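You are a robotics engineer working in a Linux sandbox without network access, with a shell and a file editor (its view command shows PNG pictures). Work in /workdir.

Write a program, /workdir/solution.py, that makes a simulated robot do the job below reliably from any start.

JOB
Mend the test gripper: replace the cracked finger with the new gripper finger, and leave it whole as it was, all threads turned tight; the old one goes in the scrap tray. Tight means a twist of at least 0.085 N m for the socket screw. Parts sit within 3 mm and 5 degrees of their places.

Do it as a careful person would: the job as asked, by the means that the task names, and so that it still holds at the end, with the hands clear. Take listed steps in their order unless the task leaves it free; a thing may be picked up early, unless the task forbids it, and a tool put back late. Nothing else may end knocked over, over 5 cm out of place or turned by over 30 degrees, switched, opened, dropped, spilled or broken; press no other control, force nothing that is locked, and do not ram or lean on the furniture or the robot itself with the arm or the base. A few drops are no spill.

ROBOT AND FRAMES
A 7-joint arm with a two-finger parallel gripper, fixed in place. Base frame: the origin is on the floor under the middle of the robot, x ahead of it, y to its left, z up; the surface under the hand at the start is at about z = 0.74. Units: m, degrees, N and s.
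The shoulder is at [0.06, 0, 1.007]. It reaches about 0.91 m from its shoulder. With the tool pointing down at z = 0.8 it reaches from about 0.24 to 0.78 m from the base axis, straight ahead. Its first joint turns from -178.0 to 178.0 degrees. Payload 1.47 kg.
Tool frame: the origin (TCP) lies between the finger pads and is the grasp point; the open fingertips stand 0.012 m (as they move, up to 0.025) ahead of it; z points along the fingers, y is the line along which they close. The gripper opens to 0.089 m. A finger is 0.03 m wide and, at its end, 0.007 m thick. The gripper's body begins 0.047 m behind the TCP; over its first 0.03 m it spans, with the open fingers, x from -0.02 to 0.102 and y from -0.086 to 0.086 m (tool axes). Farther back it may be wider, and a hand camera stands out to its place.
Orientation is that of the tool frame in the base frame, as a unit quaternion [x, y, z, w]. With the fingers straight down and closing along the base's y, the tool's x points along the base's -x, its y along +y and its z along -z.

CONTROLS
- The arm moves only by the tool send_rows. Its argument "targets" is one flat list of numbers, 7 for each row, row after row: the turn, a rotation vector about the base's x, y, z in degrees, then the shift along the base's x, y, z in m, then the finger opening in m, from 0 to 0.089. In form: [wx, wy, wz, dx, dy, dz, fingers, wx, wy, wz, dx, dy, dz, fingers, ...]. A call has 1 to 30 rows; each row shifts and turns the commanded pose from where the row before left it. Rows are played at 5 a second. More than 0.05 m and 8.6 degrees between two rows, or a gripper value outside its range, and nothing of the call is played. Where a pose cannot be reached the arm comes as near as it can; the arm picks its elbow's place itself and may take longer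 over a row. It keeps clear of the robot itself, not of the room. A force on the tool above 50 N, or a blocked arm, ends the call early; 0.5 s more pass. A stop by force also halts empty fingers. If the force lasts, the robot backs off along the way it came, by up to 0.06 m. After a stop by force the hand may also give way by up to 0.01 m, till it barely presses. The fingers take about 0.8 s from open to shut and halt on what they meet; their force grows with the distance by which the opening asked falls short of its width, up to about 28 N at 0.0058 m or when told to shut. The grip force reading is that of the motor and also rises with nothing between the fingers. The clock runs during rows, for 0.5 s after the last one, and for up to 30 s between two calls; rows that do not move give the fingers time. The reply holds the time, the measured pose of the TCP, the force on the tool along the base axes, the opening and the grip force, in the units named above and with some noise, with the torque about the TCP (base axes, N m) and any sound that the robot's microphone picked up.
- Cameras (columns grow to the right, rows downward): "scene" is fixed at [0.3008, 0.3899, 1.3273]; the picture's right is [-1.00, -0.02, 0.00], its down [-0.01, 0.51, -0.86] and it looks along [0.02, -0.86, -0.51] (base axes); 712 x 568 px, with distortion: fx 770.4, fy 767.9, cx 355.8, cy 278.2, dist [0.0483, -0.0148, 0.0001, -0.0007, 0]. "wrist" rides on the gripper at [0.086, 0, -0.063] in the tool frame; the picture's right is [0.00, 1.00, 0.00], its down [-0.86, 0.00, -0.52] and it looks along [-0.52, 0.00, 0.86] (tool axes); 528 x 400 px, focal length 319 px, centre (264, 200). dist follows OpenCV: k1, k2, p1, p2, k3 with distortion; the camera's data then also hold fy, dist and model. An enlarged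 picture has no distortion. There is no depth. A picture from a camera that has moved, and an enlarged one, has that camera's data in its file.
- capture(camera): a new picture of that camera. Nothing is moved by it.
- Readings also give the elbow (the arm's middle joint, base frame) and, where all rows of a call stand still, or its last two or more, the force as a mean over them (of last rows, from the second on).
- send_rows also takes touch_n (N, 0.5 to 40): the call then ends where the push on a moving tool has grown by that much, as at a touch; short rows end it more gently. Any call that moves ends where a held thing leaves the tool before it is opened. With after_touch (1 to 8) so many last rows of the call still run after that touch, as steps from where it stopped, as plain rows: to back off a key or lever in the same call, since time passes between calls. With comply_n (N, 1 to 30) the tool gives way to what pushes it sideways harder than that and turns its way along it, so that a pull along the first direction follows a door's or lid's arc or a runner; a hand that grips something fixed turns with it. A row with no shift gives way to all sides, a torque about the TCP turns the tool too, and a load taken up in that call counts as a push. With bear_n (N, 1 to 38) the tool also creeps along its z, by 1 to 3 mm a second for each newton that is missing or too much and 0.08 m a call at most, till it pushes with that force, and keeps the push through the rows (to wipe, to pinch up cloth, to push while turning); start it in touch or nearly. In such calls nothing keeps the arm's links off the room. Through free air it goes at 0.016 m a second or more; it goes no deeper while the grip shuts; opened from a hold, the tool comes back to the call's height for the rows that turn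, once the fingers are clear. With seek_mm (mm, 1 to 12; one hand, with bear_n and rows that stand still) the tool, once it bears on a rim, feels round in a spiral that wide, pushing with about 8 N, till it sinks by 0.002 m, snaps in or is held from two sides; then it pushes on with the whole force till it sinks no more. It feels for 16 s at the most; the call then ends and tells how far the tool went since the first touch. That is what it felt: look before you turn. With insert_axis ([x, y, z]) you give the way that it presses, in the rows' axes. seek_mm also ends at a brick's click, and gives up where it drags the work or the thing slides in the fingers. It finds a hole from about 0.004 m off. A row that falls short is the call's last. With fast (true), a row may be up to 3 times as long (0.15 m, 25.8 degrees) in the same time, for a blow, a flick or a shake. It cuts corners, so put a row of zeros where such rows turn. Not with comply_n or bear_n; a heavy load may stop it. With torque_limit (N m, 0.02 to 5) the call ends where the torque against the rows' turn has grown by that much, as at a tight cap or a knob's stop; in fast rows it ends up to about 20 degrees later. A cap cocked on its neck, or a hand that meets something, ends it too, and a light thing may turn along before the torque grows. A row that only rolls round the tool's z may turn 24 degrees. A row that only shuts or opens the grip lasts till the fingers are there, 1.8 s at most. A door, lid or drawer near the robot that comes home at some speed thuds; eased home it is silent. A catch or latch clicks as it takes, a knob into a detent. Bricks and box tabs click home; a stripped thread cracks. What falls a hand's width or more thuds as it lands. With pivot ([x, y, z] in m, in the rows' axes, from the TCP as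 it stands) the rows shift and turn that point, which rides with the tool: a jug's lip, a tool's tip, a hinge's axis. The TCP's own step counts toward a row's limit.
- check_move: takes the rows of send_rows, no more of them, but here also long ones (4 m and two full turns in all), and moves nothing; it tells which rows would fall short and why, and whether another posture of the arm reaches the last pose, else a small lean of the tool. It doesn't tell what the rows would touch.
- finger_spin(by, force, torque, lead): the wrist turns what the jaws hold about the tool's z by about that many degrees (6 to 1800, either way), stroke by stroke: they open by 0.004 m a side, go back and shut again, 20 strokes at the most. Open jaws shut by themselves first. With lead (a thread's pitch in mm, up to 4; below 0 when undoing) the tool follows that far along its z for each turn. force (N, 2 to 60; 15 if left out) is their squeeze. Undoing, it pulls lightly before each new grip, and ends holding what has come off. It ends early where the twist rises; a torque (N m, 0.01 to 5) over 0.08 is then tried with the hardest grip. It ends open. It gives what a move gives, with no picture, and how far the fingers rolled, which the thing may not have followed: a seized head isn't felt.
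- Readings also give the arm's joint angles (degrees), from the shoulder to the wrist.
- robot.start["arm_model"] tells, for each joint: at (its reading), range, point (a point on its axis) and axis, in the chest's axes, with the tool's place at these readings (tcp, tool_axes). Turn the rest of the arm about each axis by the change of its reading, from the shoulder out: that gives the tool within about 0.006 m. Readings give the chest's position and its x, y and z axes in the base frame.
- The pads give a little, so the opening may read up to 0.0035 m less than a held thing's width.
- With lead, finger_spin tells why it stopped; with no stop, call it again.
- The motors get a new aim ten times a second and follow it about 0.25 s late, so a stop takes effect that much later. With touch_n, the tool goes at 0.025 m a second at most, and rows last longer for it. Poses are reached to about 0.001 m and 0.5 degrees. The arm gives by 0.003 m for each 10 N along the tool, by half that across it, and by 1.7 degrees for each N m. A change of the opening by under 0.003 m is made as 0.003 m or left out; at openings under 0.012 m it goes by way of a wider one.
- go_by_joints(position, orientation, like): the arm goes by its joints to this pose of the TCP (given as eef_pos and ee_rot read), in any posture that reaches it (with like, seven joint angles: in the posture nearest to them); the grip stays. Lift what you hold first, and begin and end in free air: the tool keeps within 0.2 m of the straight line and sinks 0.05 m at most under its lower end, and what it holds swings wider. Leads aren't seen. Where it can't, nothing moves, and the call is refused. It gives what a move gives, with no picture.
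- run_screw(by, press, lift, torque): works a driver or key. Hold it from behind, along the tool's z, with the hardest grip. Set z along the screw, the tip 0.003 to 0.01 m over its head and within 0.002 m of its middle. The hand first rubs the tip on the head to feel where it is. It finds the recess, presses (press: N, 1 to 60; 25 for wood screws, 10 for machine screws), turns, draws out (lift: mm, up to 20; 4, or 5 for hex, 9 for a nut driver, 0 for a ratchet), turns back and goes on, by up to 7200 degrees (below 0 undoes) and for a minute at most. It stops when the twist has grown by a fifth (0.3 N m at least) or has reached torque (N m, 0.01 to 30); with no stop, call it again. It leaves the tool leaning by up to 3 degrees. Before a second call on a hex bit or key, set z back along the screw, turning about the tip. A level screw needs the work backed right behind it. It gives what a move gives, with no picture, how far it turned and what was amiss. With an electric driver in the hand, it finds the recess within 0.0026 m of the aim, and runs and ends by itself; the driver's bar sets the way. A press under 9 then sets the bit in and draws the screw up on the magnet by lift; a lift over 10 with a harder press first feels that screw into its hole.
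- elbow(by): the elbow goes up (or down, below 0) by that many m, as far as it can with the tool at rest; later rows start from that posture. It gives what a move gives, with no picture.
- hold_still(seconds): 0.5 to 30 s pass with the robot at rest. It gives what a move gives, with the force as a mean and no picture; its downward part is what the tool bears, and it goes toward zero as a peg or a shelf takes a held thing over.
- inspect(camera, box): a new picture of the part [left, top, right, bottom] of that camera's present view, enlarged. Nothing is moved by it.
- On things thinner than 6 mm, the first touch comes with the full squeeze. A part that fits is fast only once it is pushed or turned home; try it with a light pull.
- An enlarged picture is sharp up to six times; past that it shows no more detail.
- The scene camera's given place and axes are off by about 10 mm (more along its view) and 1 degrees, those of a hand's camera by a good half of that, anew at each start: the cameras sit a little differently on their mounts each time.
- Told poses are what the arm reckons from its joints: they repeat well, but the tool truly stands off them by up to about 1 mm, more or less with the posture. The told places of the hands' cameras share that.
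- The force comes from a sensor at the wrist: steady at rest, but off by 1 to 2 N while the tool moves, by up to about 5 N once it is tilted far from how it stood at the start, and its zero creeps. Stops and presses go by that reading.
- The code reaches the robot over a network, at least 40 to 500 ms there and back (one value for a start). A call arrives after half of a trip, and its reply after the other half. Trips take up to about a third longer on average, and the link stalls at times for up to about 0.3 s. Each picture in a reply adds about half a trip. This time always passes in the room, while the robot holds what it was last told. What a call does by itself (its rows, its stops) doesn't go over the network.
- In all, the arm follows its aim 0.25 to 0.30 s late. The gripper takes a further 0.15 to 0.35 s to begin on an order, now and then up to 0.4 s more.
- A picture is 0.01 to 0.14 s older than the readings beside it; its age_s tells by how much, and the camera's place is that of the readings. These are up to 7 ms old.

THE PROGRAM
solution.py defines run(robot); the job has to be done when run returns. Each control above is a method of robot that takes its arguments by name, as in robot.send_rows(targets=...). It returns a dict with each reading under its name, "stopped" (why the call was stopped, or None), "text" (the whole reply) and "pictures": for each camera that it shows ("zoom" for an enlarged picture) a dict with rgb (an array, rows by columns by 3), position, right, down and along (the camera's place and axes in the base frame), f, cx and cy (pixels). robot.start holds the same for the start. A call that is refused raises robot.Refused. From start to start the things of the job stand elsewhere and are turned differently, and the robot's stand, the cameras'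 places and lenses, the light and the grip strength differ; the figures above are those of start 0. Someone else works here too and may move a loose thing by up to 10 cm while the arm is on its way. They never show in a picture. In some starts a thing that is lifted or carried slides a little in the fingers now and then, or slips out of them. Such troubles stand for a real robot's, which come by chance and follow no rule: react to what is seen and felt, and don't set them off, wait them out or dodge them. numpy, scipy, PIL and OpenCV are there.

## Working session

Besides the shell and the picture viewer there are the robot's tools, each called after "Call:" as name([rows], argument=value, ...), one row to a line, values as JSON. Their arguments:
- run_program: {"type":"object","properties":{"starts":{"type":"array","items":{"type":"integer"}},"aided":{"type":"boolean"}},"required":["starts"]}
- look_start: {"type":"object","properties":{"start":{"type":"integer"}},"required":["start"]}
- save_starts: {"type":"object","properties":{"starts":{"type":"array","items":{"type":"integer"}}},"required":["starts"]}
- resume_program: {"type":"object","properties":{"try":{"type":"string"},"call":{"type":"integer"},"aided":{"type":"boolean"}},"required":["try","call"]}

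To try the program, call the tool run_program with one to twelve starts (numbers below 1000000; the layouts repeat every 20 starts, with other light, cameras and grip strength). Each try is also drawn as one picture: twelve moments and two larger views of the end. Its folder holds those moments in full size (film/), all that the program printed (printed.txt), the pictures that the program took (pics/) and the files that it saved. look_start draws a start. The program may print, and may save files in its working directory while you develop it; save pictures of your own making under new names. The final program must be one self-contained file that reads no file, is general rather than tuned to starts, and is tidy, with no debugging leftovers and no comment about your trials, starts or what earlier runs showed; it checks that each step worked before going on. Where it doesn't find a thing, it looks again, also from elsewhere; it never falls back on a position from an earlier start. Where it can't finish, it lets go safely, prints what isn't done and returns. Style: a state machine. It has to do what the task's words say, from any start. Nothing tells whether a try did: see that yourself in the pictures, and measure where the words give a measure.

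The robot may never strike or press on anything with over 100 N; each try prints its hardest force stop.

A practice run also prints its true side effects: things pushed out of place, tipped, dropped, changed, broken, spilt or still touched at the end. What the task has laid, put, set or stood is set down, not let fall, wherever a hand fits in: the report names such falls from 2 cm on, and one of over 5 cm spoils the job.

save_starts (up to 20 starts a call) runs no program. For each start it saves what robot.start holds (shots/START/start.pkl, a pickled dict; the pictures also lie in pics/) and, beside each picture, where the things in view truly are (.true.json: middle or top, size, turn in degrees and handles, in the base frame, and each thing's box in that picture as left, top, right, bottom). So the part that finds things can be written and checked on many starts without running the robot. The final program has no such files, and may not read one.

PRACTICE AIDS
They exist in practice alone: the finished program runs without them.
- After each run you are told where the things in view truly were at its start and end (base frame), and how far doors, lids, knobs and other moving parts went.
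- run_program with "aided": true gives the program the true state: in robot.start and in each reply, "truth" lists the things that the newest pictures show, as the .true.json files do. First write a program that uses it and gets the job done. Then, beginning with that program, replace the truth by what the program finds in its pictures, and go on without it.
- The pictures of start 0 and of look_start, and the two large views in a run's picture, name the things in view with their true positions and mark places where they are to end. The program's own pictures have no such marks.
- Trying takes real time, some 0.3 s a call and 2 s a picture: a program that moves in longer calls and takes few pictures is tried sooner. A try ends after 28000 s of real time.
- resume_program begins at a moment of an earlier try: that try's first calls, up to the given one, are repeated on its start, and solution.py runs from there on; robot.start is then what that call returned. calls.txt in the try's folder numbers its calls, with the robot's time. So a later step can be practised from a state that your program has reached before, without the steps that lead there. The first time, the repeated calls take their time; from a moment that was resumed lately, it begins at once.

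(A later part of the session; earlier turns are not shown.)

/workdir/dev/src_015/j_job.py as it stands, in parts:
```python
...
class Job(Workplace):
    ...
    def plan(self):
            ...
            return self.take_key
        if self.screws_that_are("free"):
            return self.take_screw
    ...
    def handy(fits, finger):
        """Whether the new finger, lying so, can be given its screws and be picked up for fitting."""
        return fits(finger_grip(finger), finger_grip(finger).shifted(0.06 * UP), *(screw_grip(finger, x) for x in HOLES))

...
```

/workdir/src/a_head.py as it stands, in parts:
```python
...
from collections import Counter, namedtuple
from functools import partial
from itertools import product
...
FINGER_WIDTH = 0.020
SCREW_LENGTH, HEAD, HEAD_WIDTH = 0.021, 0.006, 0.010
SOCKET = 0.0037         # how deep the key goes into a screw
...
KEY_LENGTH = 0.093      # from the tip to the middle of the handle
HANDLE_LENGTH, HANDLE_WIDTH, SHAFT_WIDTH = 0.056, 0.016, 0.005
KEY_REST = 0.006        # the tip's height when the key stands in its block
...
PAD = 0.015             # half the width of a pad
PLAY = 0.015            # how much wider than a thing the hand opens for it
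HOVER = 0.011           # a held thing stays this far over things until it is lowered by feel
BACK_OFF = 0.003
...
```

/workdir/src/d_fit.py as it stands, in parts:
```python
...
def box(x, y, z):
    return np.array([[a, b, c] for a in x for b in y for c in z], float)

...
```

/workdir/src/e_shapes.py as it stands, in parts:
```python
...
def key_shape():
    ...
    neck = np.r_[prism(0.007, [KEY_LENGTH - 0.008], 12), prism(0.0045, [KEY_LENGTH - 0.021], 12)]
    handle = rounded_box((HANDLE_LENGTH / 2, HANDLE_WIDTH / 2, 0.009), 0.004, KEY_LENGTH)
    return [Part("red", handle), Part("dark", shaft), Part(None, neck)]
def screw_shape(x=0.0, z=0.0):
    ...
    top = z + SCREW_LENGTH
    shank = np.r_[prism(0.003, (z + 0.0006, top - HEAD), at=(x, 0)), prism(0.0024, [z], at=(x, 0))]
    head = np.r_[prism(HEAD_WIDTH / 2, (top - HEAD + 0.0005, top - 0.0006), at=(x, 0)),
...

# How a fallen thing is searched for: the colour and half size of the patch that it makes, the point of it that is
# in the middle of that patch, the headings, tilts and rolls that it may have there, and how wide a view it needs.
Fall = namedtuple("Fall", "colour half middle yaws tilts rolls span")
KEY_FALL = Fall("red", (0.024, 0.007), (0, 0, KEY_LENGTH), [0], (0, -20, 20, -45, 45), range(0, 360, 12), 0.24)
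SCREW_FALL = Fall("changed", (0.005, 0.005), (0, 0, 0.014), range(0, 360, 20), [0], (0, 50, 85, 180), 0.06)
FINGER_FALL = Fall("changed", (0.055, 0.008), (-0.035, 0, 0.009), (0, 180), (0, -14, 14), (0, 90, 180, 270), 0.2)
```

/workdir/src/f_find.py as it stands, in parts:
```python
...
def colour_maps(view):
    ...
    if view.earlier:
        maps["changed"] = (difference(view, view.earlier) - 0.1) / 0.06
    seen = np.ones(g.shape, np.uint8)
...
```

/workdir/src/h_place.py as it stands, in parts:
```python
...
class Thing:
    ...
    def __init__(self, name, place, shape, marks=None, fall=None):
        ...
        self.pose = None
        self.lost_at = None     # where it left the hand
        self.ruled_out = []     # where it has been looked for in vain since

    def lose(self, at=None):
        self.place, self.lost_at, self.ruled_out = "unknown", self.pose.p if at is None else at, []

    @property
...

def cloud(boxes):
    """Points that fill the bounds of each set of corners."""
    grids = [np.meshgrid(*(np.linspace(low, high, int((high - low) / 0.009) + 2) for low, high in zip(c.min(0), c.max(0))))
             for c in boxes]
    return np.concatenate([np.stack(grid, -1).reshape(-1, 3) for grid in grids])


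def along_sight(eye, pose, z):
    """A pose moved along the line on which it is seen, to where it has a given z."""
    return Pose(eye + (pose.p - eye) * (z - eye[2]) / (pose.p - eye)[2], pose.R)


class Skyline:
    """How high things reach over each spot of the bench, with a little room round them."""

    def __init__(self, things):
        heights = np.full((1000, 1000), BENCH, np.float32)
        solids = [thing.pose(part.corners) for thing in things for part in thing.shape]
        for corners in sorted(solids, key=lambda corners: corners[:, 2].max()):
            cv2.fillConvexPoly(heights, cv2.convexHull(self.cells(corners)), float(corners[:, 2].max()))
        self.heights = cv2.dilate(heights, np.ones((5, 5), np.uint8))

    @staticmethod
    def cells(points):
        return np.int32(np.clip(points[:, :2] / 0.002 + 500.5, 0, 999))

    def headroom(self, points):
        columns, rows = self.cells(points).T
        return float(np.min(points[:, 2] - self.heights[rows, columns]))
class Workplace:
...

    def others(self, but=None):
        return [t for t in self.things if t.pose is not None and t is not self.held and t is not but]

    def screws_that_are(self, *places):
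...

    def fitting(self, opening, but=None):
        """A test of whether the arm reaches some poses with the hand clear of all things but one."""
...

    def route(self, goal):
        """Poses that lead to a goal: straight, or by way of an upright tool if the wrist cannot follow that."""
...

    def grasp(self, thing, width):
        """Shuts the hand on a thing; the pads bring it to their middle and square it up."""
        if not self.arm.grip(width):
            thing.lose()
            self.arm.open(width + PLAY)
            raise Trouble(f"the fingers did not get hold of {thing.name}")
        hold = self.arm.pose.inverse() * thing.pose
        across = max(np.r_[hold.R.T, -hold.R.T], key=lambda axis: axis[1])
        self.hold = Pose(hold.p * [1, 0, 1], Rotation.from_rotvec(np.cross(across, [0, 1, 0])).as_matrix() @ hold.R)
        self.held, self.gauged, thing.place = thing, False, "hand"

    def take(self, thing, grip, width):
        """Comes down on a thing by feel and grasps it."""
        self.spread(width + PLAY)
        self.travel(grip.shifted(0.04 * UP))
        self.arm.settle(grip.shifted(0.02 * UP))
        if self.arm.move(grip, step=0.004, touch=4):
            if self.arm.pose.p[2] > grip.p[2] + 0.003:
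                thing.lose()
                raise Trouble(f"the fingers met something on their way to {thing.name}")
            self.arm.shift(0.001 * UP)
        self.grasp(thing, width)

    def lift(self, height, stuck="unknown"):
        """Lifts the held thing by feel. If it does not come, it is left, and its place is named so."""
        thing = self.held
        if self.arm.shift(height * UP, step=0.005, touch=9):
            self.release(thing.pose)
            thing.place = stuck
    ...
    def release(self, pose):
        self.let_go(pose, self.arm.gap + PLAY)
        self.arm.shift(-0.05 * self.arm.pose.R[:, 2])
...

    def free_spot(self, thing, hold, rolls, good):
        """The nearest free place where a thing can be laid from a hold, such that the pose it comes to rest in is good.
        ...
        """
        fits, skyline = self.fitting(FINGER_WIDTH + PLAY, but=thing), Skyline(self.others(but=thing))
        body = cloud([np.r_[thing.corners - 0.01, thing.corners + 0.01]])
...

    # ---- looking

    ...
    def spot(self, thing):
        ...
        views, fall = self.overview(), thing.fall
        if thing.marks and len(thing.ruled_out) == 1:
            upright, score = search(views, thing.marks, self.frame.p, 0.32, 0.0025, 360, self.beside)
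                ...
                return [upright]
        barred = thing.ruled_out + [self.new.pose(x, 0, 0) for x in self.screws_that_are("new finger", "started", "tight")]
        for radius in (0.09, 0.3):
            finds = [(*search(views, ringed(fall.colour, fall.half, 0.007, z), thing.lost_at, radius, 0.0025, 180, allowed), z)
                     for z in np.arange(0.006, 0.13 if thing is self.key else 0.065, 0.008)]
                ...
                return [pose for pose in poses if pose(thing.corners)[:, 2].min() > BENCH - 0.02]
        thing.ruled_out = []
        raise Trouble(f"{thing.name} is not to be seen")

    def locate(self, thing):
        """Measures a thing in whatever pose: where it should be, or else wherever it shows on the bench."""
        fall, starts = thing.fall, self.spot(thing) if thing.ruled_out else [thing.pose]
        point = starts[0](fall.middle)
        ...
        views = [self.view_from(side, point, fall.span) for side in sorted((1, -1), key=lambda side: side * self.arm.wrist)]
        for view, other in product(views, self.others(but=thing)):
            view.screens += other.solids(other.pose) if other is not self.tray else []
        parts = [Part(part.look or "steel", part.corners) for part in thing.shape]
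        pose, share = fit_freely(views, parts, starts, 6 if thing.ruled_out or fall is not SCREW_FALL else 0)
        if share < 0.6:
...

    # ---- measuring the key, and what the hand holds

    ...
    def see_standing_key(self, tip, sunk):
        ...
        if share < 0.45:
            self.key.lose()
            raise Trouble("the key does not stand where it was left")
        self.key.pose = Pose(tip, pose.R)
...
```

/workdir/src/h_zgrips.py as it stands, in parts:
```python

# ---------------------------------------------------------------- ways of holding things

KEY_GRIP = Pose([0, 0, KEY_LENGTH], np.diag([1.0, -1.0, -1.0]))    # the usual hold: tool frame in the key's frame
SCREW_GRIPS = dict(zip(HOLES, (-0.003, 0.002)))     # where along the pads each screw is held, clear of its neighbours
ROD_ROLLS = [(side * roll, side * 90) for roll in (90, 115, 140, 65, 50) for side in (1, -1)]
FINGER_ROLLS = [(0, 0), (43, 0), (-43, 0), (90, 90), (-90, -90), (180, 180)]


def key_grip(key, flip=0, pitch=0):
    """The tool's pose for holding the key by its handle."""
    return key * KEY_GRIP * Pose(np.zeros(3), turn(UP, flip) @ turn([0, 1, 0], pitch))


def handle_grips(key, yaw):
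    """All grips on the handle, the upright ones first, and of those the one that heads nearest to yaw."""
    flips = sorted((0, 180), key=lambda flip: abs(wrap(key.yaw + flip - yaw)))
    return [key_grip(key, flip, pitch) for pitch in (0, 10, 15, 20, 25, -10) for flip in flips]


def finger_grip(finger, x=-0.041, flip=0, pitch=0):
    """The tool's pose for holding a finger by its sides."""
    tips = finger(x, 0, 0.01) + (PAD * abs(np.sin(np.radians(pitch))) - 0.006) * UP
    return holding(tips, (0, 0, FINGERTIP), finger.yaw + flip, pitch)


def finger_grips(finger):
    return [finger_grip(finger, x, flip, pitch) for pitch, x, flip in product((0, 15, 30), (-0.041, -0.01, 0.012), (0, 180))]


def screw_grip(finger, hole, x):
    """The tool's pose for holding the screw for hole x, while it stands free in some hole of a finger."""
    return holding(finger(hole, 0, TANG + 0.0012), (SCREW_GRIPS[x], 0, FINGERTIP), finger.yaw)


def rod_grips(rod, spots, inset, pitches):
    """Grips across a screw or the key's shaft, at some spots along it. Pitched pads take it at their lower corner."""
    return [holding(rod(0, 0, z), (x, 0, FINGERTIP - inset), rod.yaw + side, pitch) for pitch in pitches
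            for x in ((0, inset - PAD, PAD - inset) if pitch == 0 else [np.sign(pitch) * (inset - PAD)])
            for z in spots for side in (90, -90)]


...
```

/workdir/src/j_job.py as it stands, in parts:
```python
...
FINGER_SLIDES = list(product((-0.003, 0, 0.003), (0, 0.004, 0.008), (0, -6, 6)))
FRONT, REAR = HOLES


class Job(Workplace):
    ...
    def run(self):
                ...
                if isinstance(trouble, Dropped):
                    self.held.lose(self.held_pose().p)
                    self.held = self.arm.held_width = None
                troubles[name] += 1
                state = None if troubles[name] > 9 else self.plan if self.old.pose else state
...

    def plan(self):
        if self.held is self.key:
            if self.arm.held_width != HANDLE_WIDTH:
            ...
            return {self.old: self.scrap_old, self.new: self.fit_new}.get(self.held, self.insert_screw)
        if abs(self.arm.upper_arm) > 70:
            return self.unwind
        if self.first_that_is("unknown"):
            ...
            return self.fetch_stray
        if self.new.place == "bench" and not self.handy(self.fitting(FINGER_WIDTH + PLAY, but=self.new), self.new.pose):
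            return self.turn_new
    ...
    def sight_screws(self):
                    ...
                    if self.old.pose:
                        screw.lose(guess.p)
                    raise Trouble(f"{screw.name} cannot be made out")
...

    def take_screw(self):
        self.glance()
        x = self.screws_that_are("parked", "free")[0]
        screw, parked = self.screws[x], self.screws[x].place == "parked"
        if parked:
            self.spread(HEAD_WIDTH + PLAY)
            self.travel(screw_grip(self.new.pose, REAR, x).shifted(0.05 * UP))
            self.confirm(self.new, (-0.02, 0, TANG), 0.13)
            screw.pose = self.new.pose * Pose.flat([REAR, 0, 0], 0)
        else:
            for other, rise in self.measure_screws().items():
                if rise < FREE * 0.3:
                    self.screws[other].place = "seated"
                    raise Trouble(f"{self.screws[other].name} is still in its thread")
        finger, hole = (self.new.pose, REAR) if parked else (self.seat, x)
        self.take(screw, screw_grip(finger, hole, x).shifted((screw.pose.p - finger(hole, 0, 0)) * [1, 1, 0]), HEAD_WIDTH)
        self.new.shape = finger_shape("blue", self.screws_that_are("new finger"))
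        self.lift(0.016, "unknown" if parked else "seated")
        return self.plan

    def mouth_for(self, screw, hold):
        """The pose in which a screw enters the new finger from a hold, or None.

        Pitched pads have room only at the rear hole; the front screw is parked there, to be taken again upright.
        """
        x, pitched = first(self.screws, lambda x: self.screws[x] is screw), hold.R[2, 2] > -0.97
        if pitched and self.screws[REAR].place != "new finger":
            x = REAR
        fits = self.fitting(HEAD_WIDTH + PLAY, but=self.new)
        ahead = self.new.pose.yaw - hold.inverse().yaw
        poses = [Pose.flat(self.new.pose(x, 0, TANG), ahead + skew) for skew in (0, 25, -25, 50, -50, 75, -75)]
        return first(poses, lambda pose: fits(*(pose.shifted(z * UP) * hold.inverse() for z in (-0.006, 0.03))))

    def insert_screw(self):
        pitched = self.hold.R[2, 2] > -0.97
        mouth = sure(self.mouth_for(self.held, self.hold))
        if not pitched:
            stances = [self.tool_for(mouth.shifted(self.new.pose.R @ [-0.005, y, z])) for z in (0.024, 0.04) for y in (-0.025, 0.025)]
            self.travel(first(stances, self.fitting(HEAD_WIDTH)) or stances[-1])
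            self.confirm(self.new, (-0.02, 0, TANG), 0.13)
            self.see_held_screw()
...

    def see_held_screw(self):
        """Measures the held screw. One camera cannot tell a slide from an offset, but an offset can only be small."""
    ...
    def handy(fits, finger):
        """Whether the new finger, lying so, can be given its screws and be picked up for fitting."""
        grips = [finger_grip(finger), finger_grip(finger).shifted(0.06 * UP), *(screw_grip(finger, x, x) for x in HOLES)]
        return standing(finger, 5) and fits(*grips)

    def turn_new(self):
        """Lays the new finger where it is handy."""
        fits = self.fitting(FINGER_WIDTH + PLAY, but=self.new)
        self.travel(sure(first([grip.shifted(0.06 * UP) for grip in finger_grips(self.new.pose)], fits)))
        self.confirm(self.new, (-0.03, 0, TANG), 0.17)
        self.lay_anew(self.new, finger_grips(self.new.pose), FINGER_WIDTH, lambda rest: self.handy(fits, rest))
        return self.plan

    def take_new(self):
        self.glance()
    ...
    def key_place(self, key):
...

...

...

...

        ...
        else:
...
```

```bash
cd /workdir; W=100 python3 dev/lg.py 016_start2 231 234 @screw | cut -c1-330;  W=100 python3 dev/lg.py 016_start15 284 287 @screw | cut -c1-330; W=100 python3 dev/lg.py 016_start9 372 374 @screw| cut -c1-330; grep "find the new" runs/016_start{2,15,9}/notes.txt | cut -c1-110
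```

```text
232 stow_key t431.9 r1  p[572.3, 228.8, 876.3] y75 F[-0.1, -0.1, -0.8] T[0.0, -0.02, -0.01] g15.6 |socke [66, -168, 99] y-90 t0 |socke [44, -181, 99] y141 t0 
233 stow_key t433.0 r1  p[573.2, 228.0, 875.9] y75 F[-0.3, -0.1, -0.7] T[0.0, -0.06, -0.01] g15.6 |socke [67, -169, 98] y-90 t0 |socke [45, -182, 98] y141 t0 
234 stow_key t436.8 r15 touc=3 afte=1 p[573.9, 228.3, 839.5] y75 F[-0.1, -0.3, -0.1] T[0.01, -0.04, -0.01] g15.6 |socke [66, -170, 61] y-90 t0 |socke [44, -183, 61] y141 t0 stopped in row 15: the force on the tool changed by as much as was asked; the commanded pose now lie
372 take_screw t786.3 r1  p[552.3, 249.4, 804.2] y46 F[0.0, -0.2, 0.8] T[0.02, 0.04, 0.01] g9.6 |socke [23, 0, 26] y127 t0 |socke [-3, 0, 26] y-28 t0 stops so far: 1
373 take_screw t787.9 r4 touc=9 p[552.3, 248.9, 820.6] y46 F[-0.1, -0.3, 0.5] T[0.05, 0.02, 0.0] g9.6 |socke [23, -1, 43] y127 t0 |socke [-4, 0, 27] y-28 t0 stops so far: 1
374 insert_screw t791.5 r19  p[552.2, 69.6, 812.4] y-54 F[-0.1, 0.1, 0.4] T[-0.01, 0.04, -0.01] g0.0 |socke [-149, -129, 35] y127 t0 |socke [-5, 1, -32] y-22 t10 stops so far: 1 stopped in row 15: the held thing left the tool; the commanded pose is now the measu
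runs/016_start2/notes.txt:[25 t44]    find the new finger [-144.6, -106.1, 0.0] y157.9 q[np.float64(0.86), np.
runs/016_start2/notes.txt:[35 t69]    find the new finger [-186.7, -76.7, 0.0] y159.9 q[np.float64(0.11), np.f
runs/016_start15/notes.txt:[25 t42]    find the new finger [-128.8, -163.3, 0.0] y-41.1 q[np.float64(0.88), np
runs/016_start9/notes.txt:[25 t45]    find the new finger [-162.8, -186.1, 0.0] y-126.9 q[np.float64(0.88), np
```

View /workdir/runs/016_start2/film.png

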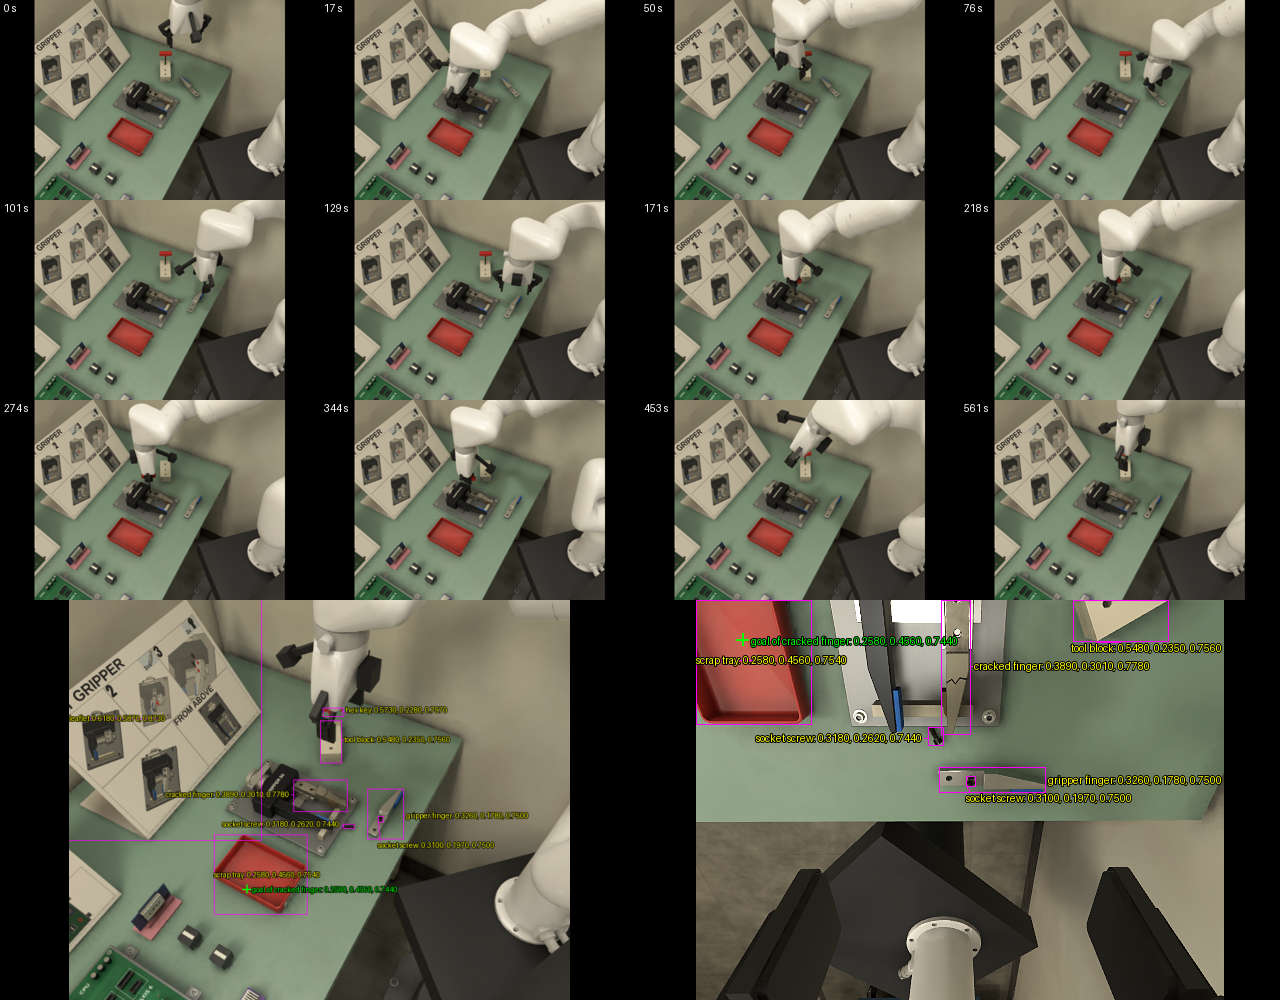

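```bash
cd /workdir; W=100 python3 dev/lg.py 016_start15 232 235 @screw | cut -c1-330;  W=100 python3 dev/lg.py 016_start2 285 288 @screw | cut -c1-330; grep -B3 -A3 slipped runs/016_start15/notes.txt | cut -c1-150; tail -3 runs/016_start15/notes.txt | cut -c1-150; python3 - <<'E'
exec(open('/workdir/dev/off.py').read())
for s,n in ((15,234),(2,287)):
    run=f'/workdir/runs/016_start{s}'
    m=pickle.load(open(run+'/meta.pkl','rb')); F=Pose(*[l['frame'] for l in m['looks'] if l['frame']][-1])
    for l in open(run+'/log.jsonl'):
        e=json.loads(l); r=e['reply']
        if n-1<=e['n']<=n+5 or e['n']>n and 'truth' in r and False:
            print(s,e['n'],np.round(F.local(r['eef_pos'])*1000) if 'eef_pos' in r else '',[(np.round(F.local(t['centre'])*1000).tolist(),t['tilt']) for t in r.get('truth',[]) if 'screw' in t['name']], len(e['args'].get('targets',[]))//7, r.get('stopped'))
E
```

```text
232 take_screw t404.8 r1  p[552.2, 319.7, 804.5] y45 F[0.2, -0.1, -0.2] T[0.02, 0.02, 0.01] g9.6 |socke [23, 0, 26] y137 t0 |socke [-4, 0, 26] y-115 t0 
233 take_screw t406.3 r4 touc=9 p[552.4, 320.1, 820.0] y45 F[-0.2, 0.1, -0.2] T[-0.03, -0.04, 0.01] g9.6 |socke [22, 0, 42] y137 t0 |socke [-5, 0, 27] y-115 t0 
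234 insert_screw t410.6 r18  p[553.7, 85.9, 810.8] y-74 F[-0.2, 0.0, -0.2] T[0.0, -0.04, 0.01] g0.0 |socke [-237, -81, 34] y137 t0 |socke [-4, 2, -32] y32 t9 
235 check_thing t412.6 r1  p[553.7, 86.0, 810.8] y-75 F[-0.1, 0.1, -0.3] T[-0.01, -0.02, 0.01] g88.7 |socke [-237, -79, 34] y137 t0 |socke [3, -97, 67] y89 t81 heard: thud
286 insert_screw t539.9 r4  p[292.1, 213.4, 807.7] y136 F[0.2, 0.6, -0.2] T[-0.07, 0.03, 0.0] g9.6 |socke [2, 0, 26] y-1 t0 |socke [-24, 1, 58] y-123 t0 
287 insert_screw t541.0 r1  p[292.9, 213.3, 796.6] y135 F[0.1, 0.4, -0.3] T[-0.08, 0.02, 0.0] g0.0 |socke [2, 0, -26] y68 t75 |socke [-24, 1, 46] y-123 t0 
288 check_thing t542.9 r1  p[292.9, 213.7, 797.1] y135 F[0.2, 0.2, -0.2] T[-0.04, 0.02, -0.01] g88.8 |socke [15, 52, 53] y-7 t81 |socke [-24, 0, 47] y-123 t0 
[227 t395]    measure_screws [[-0.1, -0.2, 4.7], [-0.1, -0.0, 4.7]]  yaw 45.06
[232 t405]    take the front screw hold [-3.2, 0.0, 36.8] [0.0, 0.0] pitch 0 true centre [-4.2, -0.4, 26.5]
[233 t406] INSERT_SCREW
[234 t411] !! Dropped it slipped out of the fingers q0.89 s0.95
[234 t411] CHECK_THING
[235 t413]    heard: thud
[239 t421]    locate the front screw mid [-9.2, 7.4, 33.2] true [12.8, 0.5, 38.0] tilt 0 up [-0.14, 0.97, -0.2] y-77.4 q0.84
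[239 t421] FETCH_STRAY
[239 t421] !! Trouble the hand cannot get at the front screw q0.84 s0.95
[239 t421] CLEAR_HAND
15 233 [-9.  0. 80.] [([13.0, 0.0, 38.0], 0), ([-14.0, 0.0, 53.0], 0)] 4 None
15 234 [-174. -166.   71.] [([13.0, 0.0, 38.0], 0), ([-174.0, -162.0, 103.0], 9)] 18 None
15 235 [-174. -166.   71.] [([13.0, 0.0, 38.0], 0), ([-91.0, -217.0, 4.0], 81)] 1 None
15 236 [-16.   9. 169.] [([13.0, 0.0, 38.0], 0), ([-91.0, -217.0, 4.0], 81)] 15 None
15 237  [([13.0, 0.0, 38.0], 0), ([-91.0, -217.0, 4.0], 81)] 0 None
15 238 [-20.  -8. 169.] [([13.0, 0.0, 38.0], 0), ([-91.0, -217.0, 4.0], 81)] 18 None
15 239  [([13.0, 0.0, 38.0], 0), ([-91.0, -217.0, 4.0], 81)] 0 None
2 286 [-168.   10.   68.] [([-168.0, 12.0, 42.0], 0), ([-168.0, -14.0, 10.0], 0)] 4 None
2 287 [-168.   10.   57.] [([-167.0, 12.0, 83.0], 75), ([-168.0, -14.0, 10.0], 0)] 1 None
2 288 [-168.   10.   57.] [([-116.0, 26.0, 4.0], 81), ([-168.0, -14.0, 10.0], 0)] 1 None
2 289 [  7.  -9. 170.] [([-116.0, 26.0, 4.0], 81), ([-168.0, -14.0, 10.0], 0)] 13 None
2 290  [([-116.0, 26.0, 4.0], 81), ([-168.0, -14.0, 10.0], 0)] 0 None
2 291 [  8.   9. 171.] [([-116.0, 26.0, 4.0], 81), ([-168.0, -14.0, 10.0], 0)] 19 None
2 292  [([-116.0, 26.0, 4.0], 81), ([-168.0, -14.0, 10.0], 0)] 0 None
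```

```bash
cd /workdir; cat dev/ed.py; cp -r src dev/src_016b
cat > /tmp/e5.py <<'E'
exec(open('/workdir/dev/ed.py').read())
Z='/workdir/src/h_zgrips.py'
sub(A,"from functools import partial","from functools import cache, partial")
sub(A,"""PLAY = 0.015            # how much wider than a thing the hand opens for it
""","""PLAY, SNUG = 0.015, 0.007   # how much wider than a thing the hand opens for it: as a rule, and at the least
ROOM = 0.004            # the hand keeps this far from the sides of things
""")
sub(A,"SCREW_LENGTH, HEAD, HEAD_WIDTH = 0.021, 0.006, 0.010","SCREW_LENGTH, HEAD, HEAD_WIDTH, SHANK_WIDTH = 0.021, 0.006, 0.010, 0.006")
sub(A,"HANDLE_LENGTH, HANDLE_WIDTH, SHAFT_WIDTH = 0.056, 0.016, 0.005","HANDLE_LENGTH, HANDLE_WIDTH, HANDLE_HEIGHT, SHAFT_WIDTH = 0.056, 0.016, 0.018, 0.005")
sub(E,"HANDLE_WIDTH / 2, 0.009)","HANDLE_WIDTH / 2, HANDLE_HEIGHT / 2)")
sub(E,"prism(0.003, (z + 0.0006, top - HEAD)","prism(SHANK_WIDTH / 2, (z + 0.0006, top - HEAD)")
sub(H,"""        self.lost_at = None     # where it left the hand
        self.ruled_out = []     # where it has been looked for in vain since

    def lose(self, at=None):
        self.place, self.lost_at, self.ruled_out = "unknown", self.pose.p if at is None else at, []
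""","""        self.fallen = False     # whether it has to be searched for, starting near that pose
        self.ruled_out = []     # where it has seemed to be since, and was not
        self.fumbles = 0

    def lose(self, fallen=False):
        self.place, self.fallen, self.ruled_out = "unknown", fallen, []
""")
between(H,"def cloud(boxes):","def along_sight",'''def cloud(boxes):
    """Points all over the faces of the box that bounds each set of corners."""
    points = []
    for low, high in ((corners.min(0), corners.max(0)) for corners in boxes):
        grid = box(*(np.linspace(a, b, int((b - a) / 0.005) + 2) for a, b in zip(low, high)))
        points.append(grid[np.any((grid == low) | (grid == high), axis=1)])
    return np.concatenate(points)


''')
between(H,"class Skyline:","    def headroom",'''class Skyline:
    """How high things reach over each square millimetre of the bench, with some room round them."""

    def __init__(self, things, room=ROOM):
        self.middle, heights = things[0].pose.p[:2], np.full((1000, 1000), BENCH, np.float32)
        solids = [thing.pose(part.corners) for thing in things for part in thing.shape]
        for corners in sorted(solids, key=lambda corners: corners[:, 2].max()):
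            cv2.fillConvexPoly(heights, cv2.convexHull(self.cells(corners)), float(corners[:, 2].max()))
        self.heights = cv2.dilate(heights, cv2.getStructuringElement(cv2.MORPH_ELLIPSE, (2 * round(room * 1000) + 1,) * 2))

    def cells(self, points):
        return np.int32((points[:, :2] - self.middle) * 1000 + 500.5)

''')
sub(H,"columns, rows = self.cells(points).T","columns, rows = np.clip(self.cells(points), 0, 999).T")
sub(D,"    return np.array([[a, b, c] for a in x for b in y for c in z], float)","    return np.stack(np.meshgrid(x, y, z, indexing=\"ij\"), -1).reshape(-1, 3).astype(float)")
sub(H,"""    def others(self, but=None):
        return [t for t in self.things if t.pose is not None and t is not self.held and t is not but]
""","""    def others(self, *but):
        return [thing for thing in self.things if thing.pose is not None and thing not in (self.held, *but)]
""")
between(H,"    def fitting(self","    def route",'''    def fitting(self, opening, *but, room=ROOM):
        """A test of whether the arm reaches some poses with the hand clear of all things but some."""
        skyline, hand = Skyline(self.others(*but), room), cloud(hand_shape(opening))
        return lambda *poses: all(skyline.headroom(pose(hand)) > -0.002 for pose in poses) and self.arm.reaches(*poses)

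    def access(self, thing):
        """A sieve for grips (pose, width) on a thing: it yields those that the hand gets to, with the play it has."""
        fitting = cache(lambda opening, room: self.fitting(opening, thing, room=room))
        return lambda grips: ((pose, width, play) for play, room in ((PLAY, ROOM), (SNUG, ROOM / 2)) for pose, width in grips
                              if fitting(width + play, room)(pose, pose.shifted(0.04 * UP)))

''')
between(H,"    def grasp(self","    def lift",'''    def grasp(self, thing, width):
        """Shuts the hand on a thing; the pads bring it to their middle and square it up."""
        opening = self.arm.opening
        if not self.arm.grip(width):
            thing.lose()
            self.arm.open(opening)
            raise Trouble(f"the fingers did not get hold of {thing.name}")
        hold, middle = self.arm.pose.inverse() * thing.pose, thing.corners[:, 2].max() / 2 * UP
        across = max(np.r_[hold.R.T, -hold.R.T], key=lambda axis: axis[1])
        squared = Rotation.from_rotvec(np.cross(across, [0, 1, 0])).as_matrix() @ hold.R
        self.hold = Pose(hold(middle) * [1, 0, 1] - squared @ middle, squared)
        self.held, self.gauged, thing.place, thing.fumbles = thing, False, "hand", 0

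    def take(self, thing, grip, width, play=PLAY):
        """Comes down on a thing by feel and grasps it."""
        thing.fumbles += 1
        self.spread(width + play)
        self.travel(grip.shifted(0.04 * UP))
        self.arm.settle(grip.shifted(0.02 * UP))
        if self.arm.move(grip, step=0.004, touch=4):
            if self.arm.pose.p[2] > grip.p[2] + 0.003:
                thing.lose()
                self.arm.shift(0.02 * UP)
                raise Trouble(f"the fingers met something on their way to {thing.name}")
            self.arm.shift(0.001 * UP)
        self.grasp(thing, width)

''')
sub(H,"self.let_go(pose, self.arm.gap + PLAY)","self.let_go(pose, self.arm.gap + SNUG)")
between(H,"    def free_spot(self","    # ---- looking",'''    def free_spot(self, thing, hold, good):
        """The nearest free place where a thing can be laid from a hold, such that the pose it comes to rest in is good.

        Gives its poses when let go and at rest, or None.
        """
        fits, skyline = self.fitting(FINGER_WIDTH + PLAY, thing), Skyline(self.others(thing))
        body = cloud([np.r_[thing.corners - thing.fall.margin, thing.corners + thing.fall.margin]])
        spots = [(self.frame(x, y, 0), self.frame.yaw + yaw) for yaw in range(-180, 180, 30)
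                 for x in np.arange(-0.17, 0.11, 0.03) for y in np.arange(-0.25, 0.2, 0.03)]
        spots.sort(key=lambda spot: np.linalg.norm(spot[0] - thing.pose.p) + 0.0003 * abs(wrap(spot[1] - thing.pose.yaw)))
        for roll, rest_roll in thing.fall.layings:
            if (thing.lying(0.004 * UP, 0, roll) * hold.inverse())(np.concatenate(hand_shape(0.02)))[:, 2].min() < 0:
                continue
            for point, yaw in spots:
                rest = thing.lying(point, yaw, rest_roll)
                ground = rest(body) * [1, 1, 0] + (BENCH + 0.001) * UP
                if self.frame.local(ground)[:, 0].min() > BENCH_EDGE and skyline.headroom(ground) > 0:
                    pose = thing.lying(point, yaw, roll)
                    if fits(*(pose.shifted(z * UP) * hold.inverse() for z in (0.004, 0.04))) and good(rest):
                        return pose, rest
        return None

''')
between(E,"# How a fallen thing is searched for","@@@",'') if False else None
s=open(E).read(); i=s.index("# How a fallen thing is searched for")
s=s[:i]+'''# How a fallen thing is searched for: the colour and half size of the patch that it makes, the point of it that is
# in the middle of that patch, the headings, tilts and rolls that it may have there, and how wide a view it needs.
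# And how it is laid anew: pairs of its roll when let go and at rest, and the free margin that it needs.
Fall = namedtuple("Fall", "colour half middle yaws tilts rolls span layings margin")
KEY_FALL = Fall("red", (0.024, 0.007), (0, 0, KEY_LENGTH), [0], (0, -20, 20, -45, 45), range(0, 360, 12), 0.24,
                [(side * roll, side * 90) for roll in (90, 115, 140, 65, 50) for side in (1, -1)], 0.01)
SCREW_FALL = Fall("changed", (0.005, 0.005), (0, 0, 0.014), range(0, 360, 20), [0], (0, 50, 82, 180), 0.06,
                  [(side * roll, side * 82) for roll in (82, 105, 130, 60) for side in (1, -1)], 0.022)
FINGER_FALL = Fall("changed", (0.055, 0.008), (-0.035, 0, 0.009), (0, 180), (0, -14, 14), (0, 90, 180, 270), 0.2,
                   [(0, 0), (43, 0), (-43, 0), (90, 90), (-90, -90), (180, 180)], 0.01)
'''
open(E,'w').write(s)
sub(H,"if thing.marks and len(thing.ruled_out) == 1:","if thing.marks and not thing.ruled_out:")
sub(H,"""        barred = thing.ruled_out + [self.new.pose(x, 0, 0) for x in self.screws_that_are("new finger", "parked", "started", "tight")]
""","") if False else None
sub(H,"""        barred = thing.ruled_out + [self.new.pose(x, 0, 0) for x in self.screws_that_are("new finger", "started", "tight")]
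""","""        barred = thing.ruled_out + [self.frame(x, 0, 0) for x in HOLES if fall is SCREW_FALL]
        barred += [self.new.pose(x, 0, 0) for x in self.screws_that_are("new finger")]
""")
sub(H,"thing.lost_at, radius","thing.pose.p, radius")
sub(H,"""        thing.ruled_out = []
        raise Trouble(f"{thing.name} is not to be seen")

    def locate""","""        thing.lose()
        raise Trouble(f"{thing.name} is not to be seen")

    def locate""")
sub(H,"self.spot(thing) if thing.ruled_out else [thing.pose]","self.spot(thing) if thing.fallen else [thing.pose]")
sub(H,"product(views, self.others(but=thing))","product(views, self.others(thing))")
between(H,"        pose, share = fit_freely(views, parts, starts","    # ---- measuring the key",'''        pose, share = fit_freely(views, parts, starts, 6 if thing.fallen or fall is not SCREW_FALL else 0)
        if share < 0.6:
            thing.ruled_out, thing.fallen = thing.ruled_out + [point] * thing.fallen, True
            raise Trouble(f"{thing.name} is not where it seemed to be")
        thing.pose = pose

''')
import re
for f in (H,I,J):
    s=open(f).read(); s=s.replace(", but=self.",", self.").replace(", but=thing",", thing"); open(f,'w').write(s)

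open(Z,'w').write('''
# ---------------------------------------------------------------- ways of holding things

KEY_GRIP = Pose([0, 0, KEY_LENGTH], np.diag([1.0, -1.0, -1.0]))    # the usual hold: tool frame in the key's frame
SCREW_GRIPS = dict(zip(HOLES, (-0.003, 0.002)))     # where along the pads each screw is held, clear of its neighbours
ANY_PITCH = (0, 20, 45, -20)


def standing(pose, degrees):
    return pose.R[2, 2] > np.cos(np.radians(degrees))


def levelled(rod):
    """The pose of a screw or the key, rolled about its own axis so that its x axis is level."""
    x = np.cross(rod.R[:, 2], UP) + 0.01 * rod.R[:, 0]
    return Pose(rod.p, np.column_stack([unit(x), np.cross(rod.R[:, 2], unit(x)), rod.R[:, 2]]))


def key_grip(key, flip=0, pitch=0):
    """The tool's pose for holding the key by its handle."""
    return key * KEY_GRIP * Pose(np.zeros(3), turn(UP, flip) @ turn([0, 1, 0], pitch))


def handle_grips(key, yaw):
    """All such poses, the upright ones first, and of those the one that heads nearest to yaw."""
    flips = sorted((0, 180), key=lambda flip: abs(wrap(key.yaw + flip - yaw)))
    return [key_grip(key, flip, pitch) for pitch in (0, 10, 15, 20, 25, -10) for flip in flips]


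def finger_grip(finger, x=-0.041, flip=0, pitch=0):
    """The tool's pose for holding a finger by its sides."""
    tips = finger(x, 0, 0.01) + (PAD * abs(np.sin(np.radians(pitch))) - 0.006) * UP
    return holding(tips, (0, 0, FINGERTIP), finger.yaw + flip, pitch)


def screw_grip(finger, x):
    """The tool's pose for holding a screw that stands free in a finger's hole."""
    return holding(finger(x, 0, TANG + 0.0012), (SCREW_GRIPS[x], 0, FINGERTIP), finger.yaw)


def pinches(points, yaws, width, inset, pitches=ANY_PITCH):
    """Grips (pose, width) on some points, `inset` from the pads' edges. Pitched pads use their lower corner."""
    return [(holding(point, (x, 0, FINGERTIP - inset), yaw + flip, pitch), width) for pitch in pitches
            for x in ((0, inset - PAD, PAD - inset) if pitch == 0 else [np.sign(pitch) * (inset - PAD)])
            for point, yaw, flip in product(points, yaws, (0, 180))]


def finger_grips(finger):
    spots = (-0.041, -0.01, 0.012) if abs(finger.R[2, 2]) > 0.7 else (-0.041, -0.055, -0.03)
    return [(finger_grip(finger, x, flip, pitch), FINGER_WIDTH) for pitch, x, flip in product((0, 15, 30), spots, (0, 180))]


def raising_key_grips(key):
    """Grips with which the key can be stood up."""
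    if standing(key, 45):
        return [(pose, HANDLE_WIDTH) for pose in handle_grips(key, 0)]
    return pinches([key(0, 0, 0.054)], [key.yaw + 90], SHAFT_WIDTH, 0.005, (45, 55, 35))


def moving_key_grips(key):
    """Grips with which the key can at least be moved: on its shaft, and along and across its handle."""
    shaft = [key(0, 0, z) for z in (0.05, 0.058, 0.04, 0.03, 0.02, 0.01, 0.004)]
    ends = [key(x, 0, KEY_LENGTH) for x in (-0.024, 0.024)]
    return (pinches(shaft, [key.yaw + 90], SHAFT_WIDTH, 0.005)
            + pinches([key(0, 0, KEY_LENGTH)], [key.yaw + 90], HANDLE_LENGTH, 0.008)
            + pinches(ends, [key.yaw], HANDLE_HEIGHT, 0.006, [0])[:4] * int(abs(key.R[2, 2]) < 0.4))


def raising_screw_grips(screw):
    """Grips with which a screw can be stood up."""
    head = screw(0, 0, SCREW_LENGTH - HEAD / 2)
    if standing(screw, 20):
        return pinches([head], range(0, 180, 15), HEAD_WIDTH, 0.005, [0])[:24]
    return pinches([head], [screw.yaw + 90], HEAD_WIDTH, 0.004, (65, 60))


def moving_screw_grips(screw):
    """Grips with which a screw can at least be moved: across it, or from end to end."""
    if abs(screw.R[2, 2]) > 0.9:
        return pinches([screw(0, 0, 0.005)], range(0, 180, 30), SHANK_WIDTH, 0.005)
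    return (pinches([screw(0, 0, SCREW_LENGTH - HEAD / 2)], [screw.yaw + 90], HEAD_WIDTH, 0.004)
            + pinches([screw(0, 0, SCREW_LENGTH / 2)], [screw.yaw], SCREW_LENGTH, 0.0035, (0, 15, -15)))
''')
E
python3 /tmp/e5.py; grep -n "lost_at\|parked\|rolls(" src/*.py | cut -c1-140
```

```text
def sub(p,a,b,n=1):
    s=open(p).read(); assert s.count(a)>=1,(p,a); s=s.replace(a,b) if n==0 else s.replace(a,b,n); open(p,'w').write(s)
def between(p,a,b,new):
    s=open(p).read(); i=s.index(a); j=s.index(b,i) if b else len(s); open(p,'w').write(s[:i]+new+s[j:])
def append(p,new): open(p,'a').write(new)
A,B,D,E,F,G,H,I,J=('/workdir/src/'+x+'.py' for x in('a_head','b_base','d_fit','e_shapes','f_find','g_arm','h_place','i_key','j_job'))
src/j_job.py:53:        if self.screws_that_are("free", "parked"):
src/j_job.py:235:        x = self.screws_that_are("parked", "free")[0]
src/j_job.py:236:        screw, parked = self.screws[x], self.screws[x].place == "parked"
src/j_job.py:237:        if parked:
src/j_job.py:247:        finger, hole = (self.new.pose, REAR) if parked else (self.seat, x)
src/j_job.py:250:        self.lift(0.016, "unknown" if parked else "seated")
src/j_job.py:256:        Pitched pads have room only at the rear hole; the front screw is parked there, to be taken again upright.
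src/j_job.py:390:        for x in self.screws_that_are("new finger", "parked"):
src/j_job.py:392:            screw.pose = new.pose * Pose.flat([REAR if screw.place == "parked" else x, 0, 0], 0)
src/j_job.py:413:            place, screw.pose = "new finger" if inside(self.new, x) else "parked", None
src/j_job.py:457:    def rolls(self, thing):
src/j_job.py:464:            poses = fits(grip, grip.shifted(0.04 * UP)) and self.free_spot(thing, grip.inverse() * thing.pose, self.rolls(t
src/j_job.py:473:        self.lay(*sure(self.free_spot(self.held, self.hold, self.rolls(self.held), lambda rest: True)))
```

```bash
cd /workdir; cat > /tmp/e6.py <<'E'
exec(open('/workdir/dev/ed.py').read())
Z='/workdir/src/h_zgrips.py'
sub(H,"""        self.fallen = False     # whether it has to be searched for, starting near that pose
""","""        self.fell_at = None     # where to start searching for it, if that pose no longer holds
""")
sub(H,"""    def lose(self, fallen=False):
        self.place, self.fallen, self.ruled_out = "unknown", fallen, []
""","""    def lose(self, fell_at=None):
        self.place, self.fell_at, self.ruled_out = "unknown", fell_at, []
""")
sub(H,"thing.pose.p, radius","thing.fell_at, radius")
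sub(H,"""        fall, starts = thing.fall, self.spot(thing) if thing.fallen else [thing.pose]
""","""        fall, fallen = thing.fall, thing.fell_at is not None
        starts = self.spot(thing) if fallen else [thing.pose]
""")
sub(H,"6 if thing.fallen or","6 if fallen or")
sub(H,"""            thing.ruled_out, thing.fallen = thing.ruled_out + [point] * thing.fallen, True
""","""            if fallen:
                thing.ruled_out.append(point)
            else:
                thing.lose(point)
""")
sub(F,"""maps["changed"] = (difference(view, view.earlier) - 0.1) / 0.06""","""maps["changed"] = np.minimum((difference(view, view.earlier) - 0.1) / 0.06, 0.5 - 1.5 * maps["bench"])""")
sub(H,"            self.key.lose()\n            raise Trouble(\"the key does not stand","            self.key.lose(tip)\n            raise Trouble(\"the key does not stand")

sub(J,"""                    self.held.lose(self.held_pose().p)
                    self.held = self.arm.held_width = None
""","""                    self.note_drop()
""")
sub(J,"""    def plan(self):
""","""    def note_drop(self):
        thing = self.held
        thing.lose(self.held_pose().p)
        if thing.fall is SCREW_FALL:
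            thing.place = "slipped"
        self.held = self.arm.held_width = None

    def plan(self):
""")
sub(J,"""        if abs(self.arm.upper_arm) > 70:
""","""        if self.first_that_is("slipped"):
            return self.empty_hand
        if abs(self.arm.upper_arm) > 70:
""")
sub(J,"""screws_that_are("free", "parked"):""","""screws_that_are("free"):""")
sub(J,"screw.lose(guess.p)","screw.lose()")
between(J,"    def take_screw(self):","    def see_held_screw",'''    def take_screw(self):
        self.glance()
        for x, rise in self.measure_screws().items():
            if rise < FREE * 0.3:
                self.screws[x].place = "seated"
                raise Trouble(f"{self.screws[x].name} is still in its thread")
        x = self.screws_that_are("free")[0]
        screw = self.screws[x]
        self.take(screw, screw_grip(self.seat, x).shifted((screw.pose.p - self.seat(x, 0, 0)) * [1, 1, 0]), HEAD_WIDTH)
        self.lift(0.016, "seated")
        return self.plan

    def hole_of(self, screw):
        return first(self.screws, lambda x: self.screws[x] is screw)

    def mouth_for(self, screw, hold):
        """The pose in which a screw enters its hole in the new finger from a hold, or None."""
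        upright = hold.R[2, 2] < -0.97
        fits = self.fitting(HEAD_WIDTH + SNUG / 2, screw, *[self.new] * int(upright), room=ROOM / 2)
        ahead = self.new.pose.yaw - hold.inverse().yaw
        poses = [Pose.flat(self.new.pose(self.hole_of(screw), 0, TANG), ahead + skew)
                 for skew in ((0, 180) if upright else sorted(range(-180, 180, 15), key=abs))]
        return first(poses, lambda pose: fits(*(pose.shifted(z * UP) * hold.inverse() for z in (-0.008, 0.03))))

    def insert_screw(self):
        screw, upright = self.held, self.hold.R[2, 2] < -0.97
        mouth = sure(self.mouth_for(screw, self.hold))
        aside = [self.tool_for(mouth.shifted(self.new.pose.R @ [-0.005, y, z])) for z in (0.024, 0.04) for y in (-0.025, 0.025)]
        self.travel(first(aside, self.fitting(HEAD_WIDTH)) or aside[-1])
        self.confirm(self.new, (-0.02, 0, TANG), 0.13)
        if upright:
            self.see_held_screw()
        mouth = sure(self.mouth_for(screw, self.hold))
        self.travel(self.tool_for(mouth.shifted((HOVER + 0.011) * UP)))
        if not self.sink(mouth, TANG, 7 if upright else 19):
            self.arm.shift(0.012 * UP)
            if not upright:
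                self.set_aside()
            raise Trouble(f"{screw.name} did not go into the new finger")
        self.confirm(self.new, (-0.02, 0, TANG), 0.13, measure=False)
        self.release(mouth.shifted(-TANG * UP))
        return self.plan

''')
sub(J,"*(screw_grip(finger, x, x) for x in HOLES)","*(screw_grip(finger, x) for x in HOLES)")
between(J,"    def turn_new(self):","    def take_new",'''    def turn_new(self):
        """Lays the new finger where it is handy."""
        grip, _, _ = sure(next(self.access(self.new)(finger_grips(self.new.pose)), None))
        self.travel(grip.shifted(0.05 * UP))
        self.confirm(self.new, (-0.03, 0, TANG), 0.17)
        self.lay_anew(self.new, finger_grips(self.new.pose), partial(self.handy, self.fitting(FINGER_WIDTH + PLAY, self.new)))
        return self.plan

''')
sub(J,"""        if abs(key.pose.R[2, 2]) < 0.9:
            key.pose = levelled(key.pose)
""","")
sub(J,"""        for x in self.screws_that_are("new finger", "parked"):
            screw = self.screws[x]
            screw.pose = new.pose * Pose.flat([REAR if screw.place == "parked" else x, 0, 0], 0)
            screw.lose()
""","""        for x in self.screws_that_are("new finger"):
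            self.screws[x].pose = new.pose * Pose.flat([x, 0, 0], 0)
            self.screws[x].lose()
""")
between(J,"    def screw_place(self, screw):","    # ---- the end",'''    def screw_place(self, screw):
        def inside(finger):
            head = finger.pose.local(screw.pose(0, 0, SCREW_LENGTH - HEAD / 2))
            return finger.pose.R[:, 2] @ screw.pose.R[:, 2] > 0.9 and np.hypot(head[0] - x, head[1]) < 0.003

        x = self.hole_of(screw)
        if self.old.place == "channel" and inside(self.old):
            return "free"
        if not inside(self.new):
            return "astray"
        if self.new.place == "channel":
            return "started"
        screw.pose, self.new.shape = None, finger_shape("blue", self.screws_that_are("new finger") + [x])
        return "new finger"

    def empty_hand(self):
        """A screw that has slipped may still lie on top of the shut pads, so they open close over a free spot."""
        screw = self.first_that_is("slipped")
        way_up = self.way_up(screw)
        hold = Pose([SCREW_LENGTH / 2, 0, FINGERTIP - 0.004], turn([0, 0, 1], -90) @ turn([1, 0, 0], 82))
        hold = Pose(hold.p, tool_down(0).T @ screw.lying(UP, 90, 82).R)
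        screw.lose(screw.fell_at)
        for turns in ((0, 180), (0,), ()):
            poses = self.free_spot(screw, hold, lambda rest: all(way_up(Pose(rest.p, turn(UP, by) @ rest.R)) for by in turns))
            if poses:
                break
        tool = sure(poses)[1] * hold.inverse()
        self.travel(tool.shifted(0.015 * UP))
        self.arm.shift(-0.02 * UP, step=0.003, touch=3)
        self.arm.shift(0.002 * UP)
        self.arm.open(HEAD_WIDTH + 0.003)
        self.robot.hold_still(seconds=1.0)
        self.arm.open(HEAD_WIDTH + SNUG)
        self.arm.shift(0.03 * UP)
        screw.lose(tool.p)
        return self.plan

    def way_up(self, thing):
        """Gives a function that finds for a stray thing's pose a grip from which it can go on to its place, or None."""
        grips, goal = {self.old: (finger_grips, self.tray_pose), self.key: (raising_key_grips, self.stow_pose)}.get(
            thing, (raising_screw_grips, partial(self.mouth_for, thing)))
        access = self.access(thing)
        return lambda pose: first(access(grips(pose)), lambda grip: goal(grip[0].inverse() * pose))

    def fetch_stray(self):
        """Picks up a thing that lies astray. If no grip on it is of use, it is first laid so that there is one."""
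        thing = self.first_that_is("astray")
        if thing is self.new:
            if np.linalg.norm(thing.pose.p - self.seat.p) < 0.007 and np.linalg.norm(turn_between(thing.pose.R, self.seat.R)) < 15:
                self.take(thing, finger_grip(self.seat).shifted(0.003 * UP), FINGER_WIDTH)
                self.press_home()
            else:
                self.lay_anew(thing, finger_grips(thing.pose), partial(self.handy, self.fitting(FINGER_WIDTH + PLAY, thing)))
            return self.plan
        if thing is not self.old and not standing(thing.pose, 45):
            thing.pose = levelled(thing.pose)
        way_up = self.way_up(thing)
        grip = way_up(thing.pose) if thing.fumbles < 2 else None
        if grip:
            self.take(thing, *grip)
            self.lift(0.015)
        else:
            thing.pose = thing.pose if thing is self.old else levelled(thing.pose)
            grips = {self.old: finger_grips, self.key: moving_key_grips}.get(thing, moving_screw_grips)
            self.lay_anew(thing, grips(thing.pose), way_up)
        return self.plan

    def lay_anew(self, thing, grips, good):
        """Moves a thing to a free spot where it lies `good`. Each fumble passes over some of the grips."""
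        grips = list(self.access(thing)(grips))
        skip = 3 * thing.fumbles % max(1, len(grips))
        for grip in grips[skip:] + grips[:skip]:
            poses = self.free_spot(thing, grip[0].inverse() * thing.pose, good)
            if poses:
                self.take(thing, *grip)
                self.lift(0.015)
                return self.lay(*poses)
        raise Trouble(f"the hand cannot get at {thing.name}")

    def set_aside(self):
        """Lays the held thing on a free spot."""
        self.lay(*sure(self.free_spot(self.held, self.hold, lambda rest: True)))

''')
sub(J,"""        hold = Pose([SCREW_LENGTH / 2, 0, FINGERTIP - 0.004], turn([0, 0, 1], -90) @ turn([1, 0, 0], 82))
        hold = Pose(hold.p, tool_down(0).T @ screw.lying(UP, 90, 82).R)
""","""        hold = holding(np.zeros(3), (0, 0, FINGERTIP), 90).inverse() * screw.lying(np.zeros(3), 0, 82)
""")
sub(J,"FRONT, REAR = HOLES\n","")
sub(H,"""        spots.sort(key=lambda spot: np.linalg.norm(spot[0] - thing.pose.p) + 0.0003""","""        near = self.arm.pose.p if thing.place in ("hand", "slipped") else thing.pose.p
        spots.sort(key=lambda spot: np.linalg.norm(spot[0] - near) + 0.0003""")
sub(J,"        screw.lose(screw.fell_at)\n","")
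E
python3 /tmp/e6.py; ./dev/build.sh; export OMP_NUM_THREADS=1; time python3 dev/dry.py 0 1 4 2>&1 | cut -c1-250
```

```text
2053 lines
0 t762 <-0,12> <-0,12> finish [] 0 []
1 t756 <10,-7> <10,-7> finish [] 0 []
4 t739 <15,0> <15,0> finish [] 0 []
real	0m9.017s
user	0m8.875s
sys	0m0.069s
```

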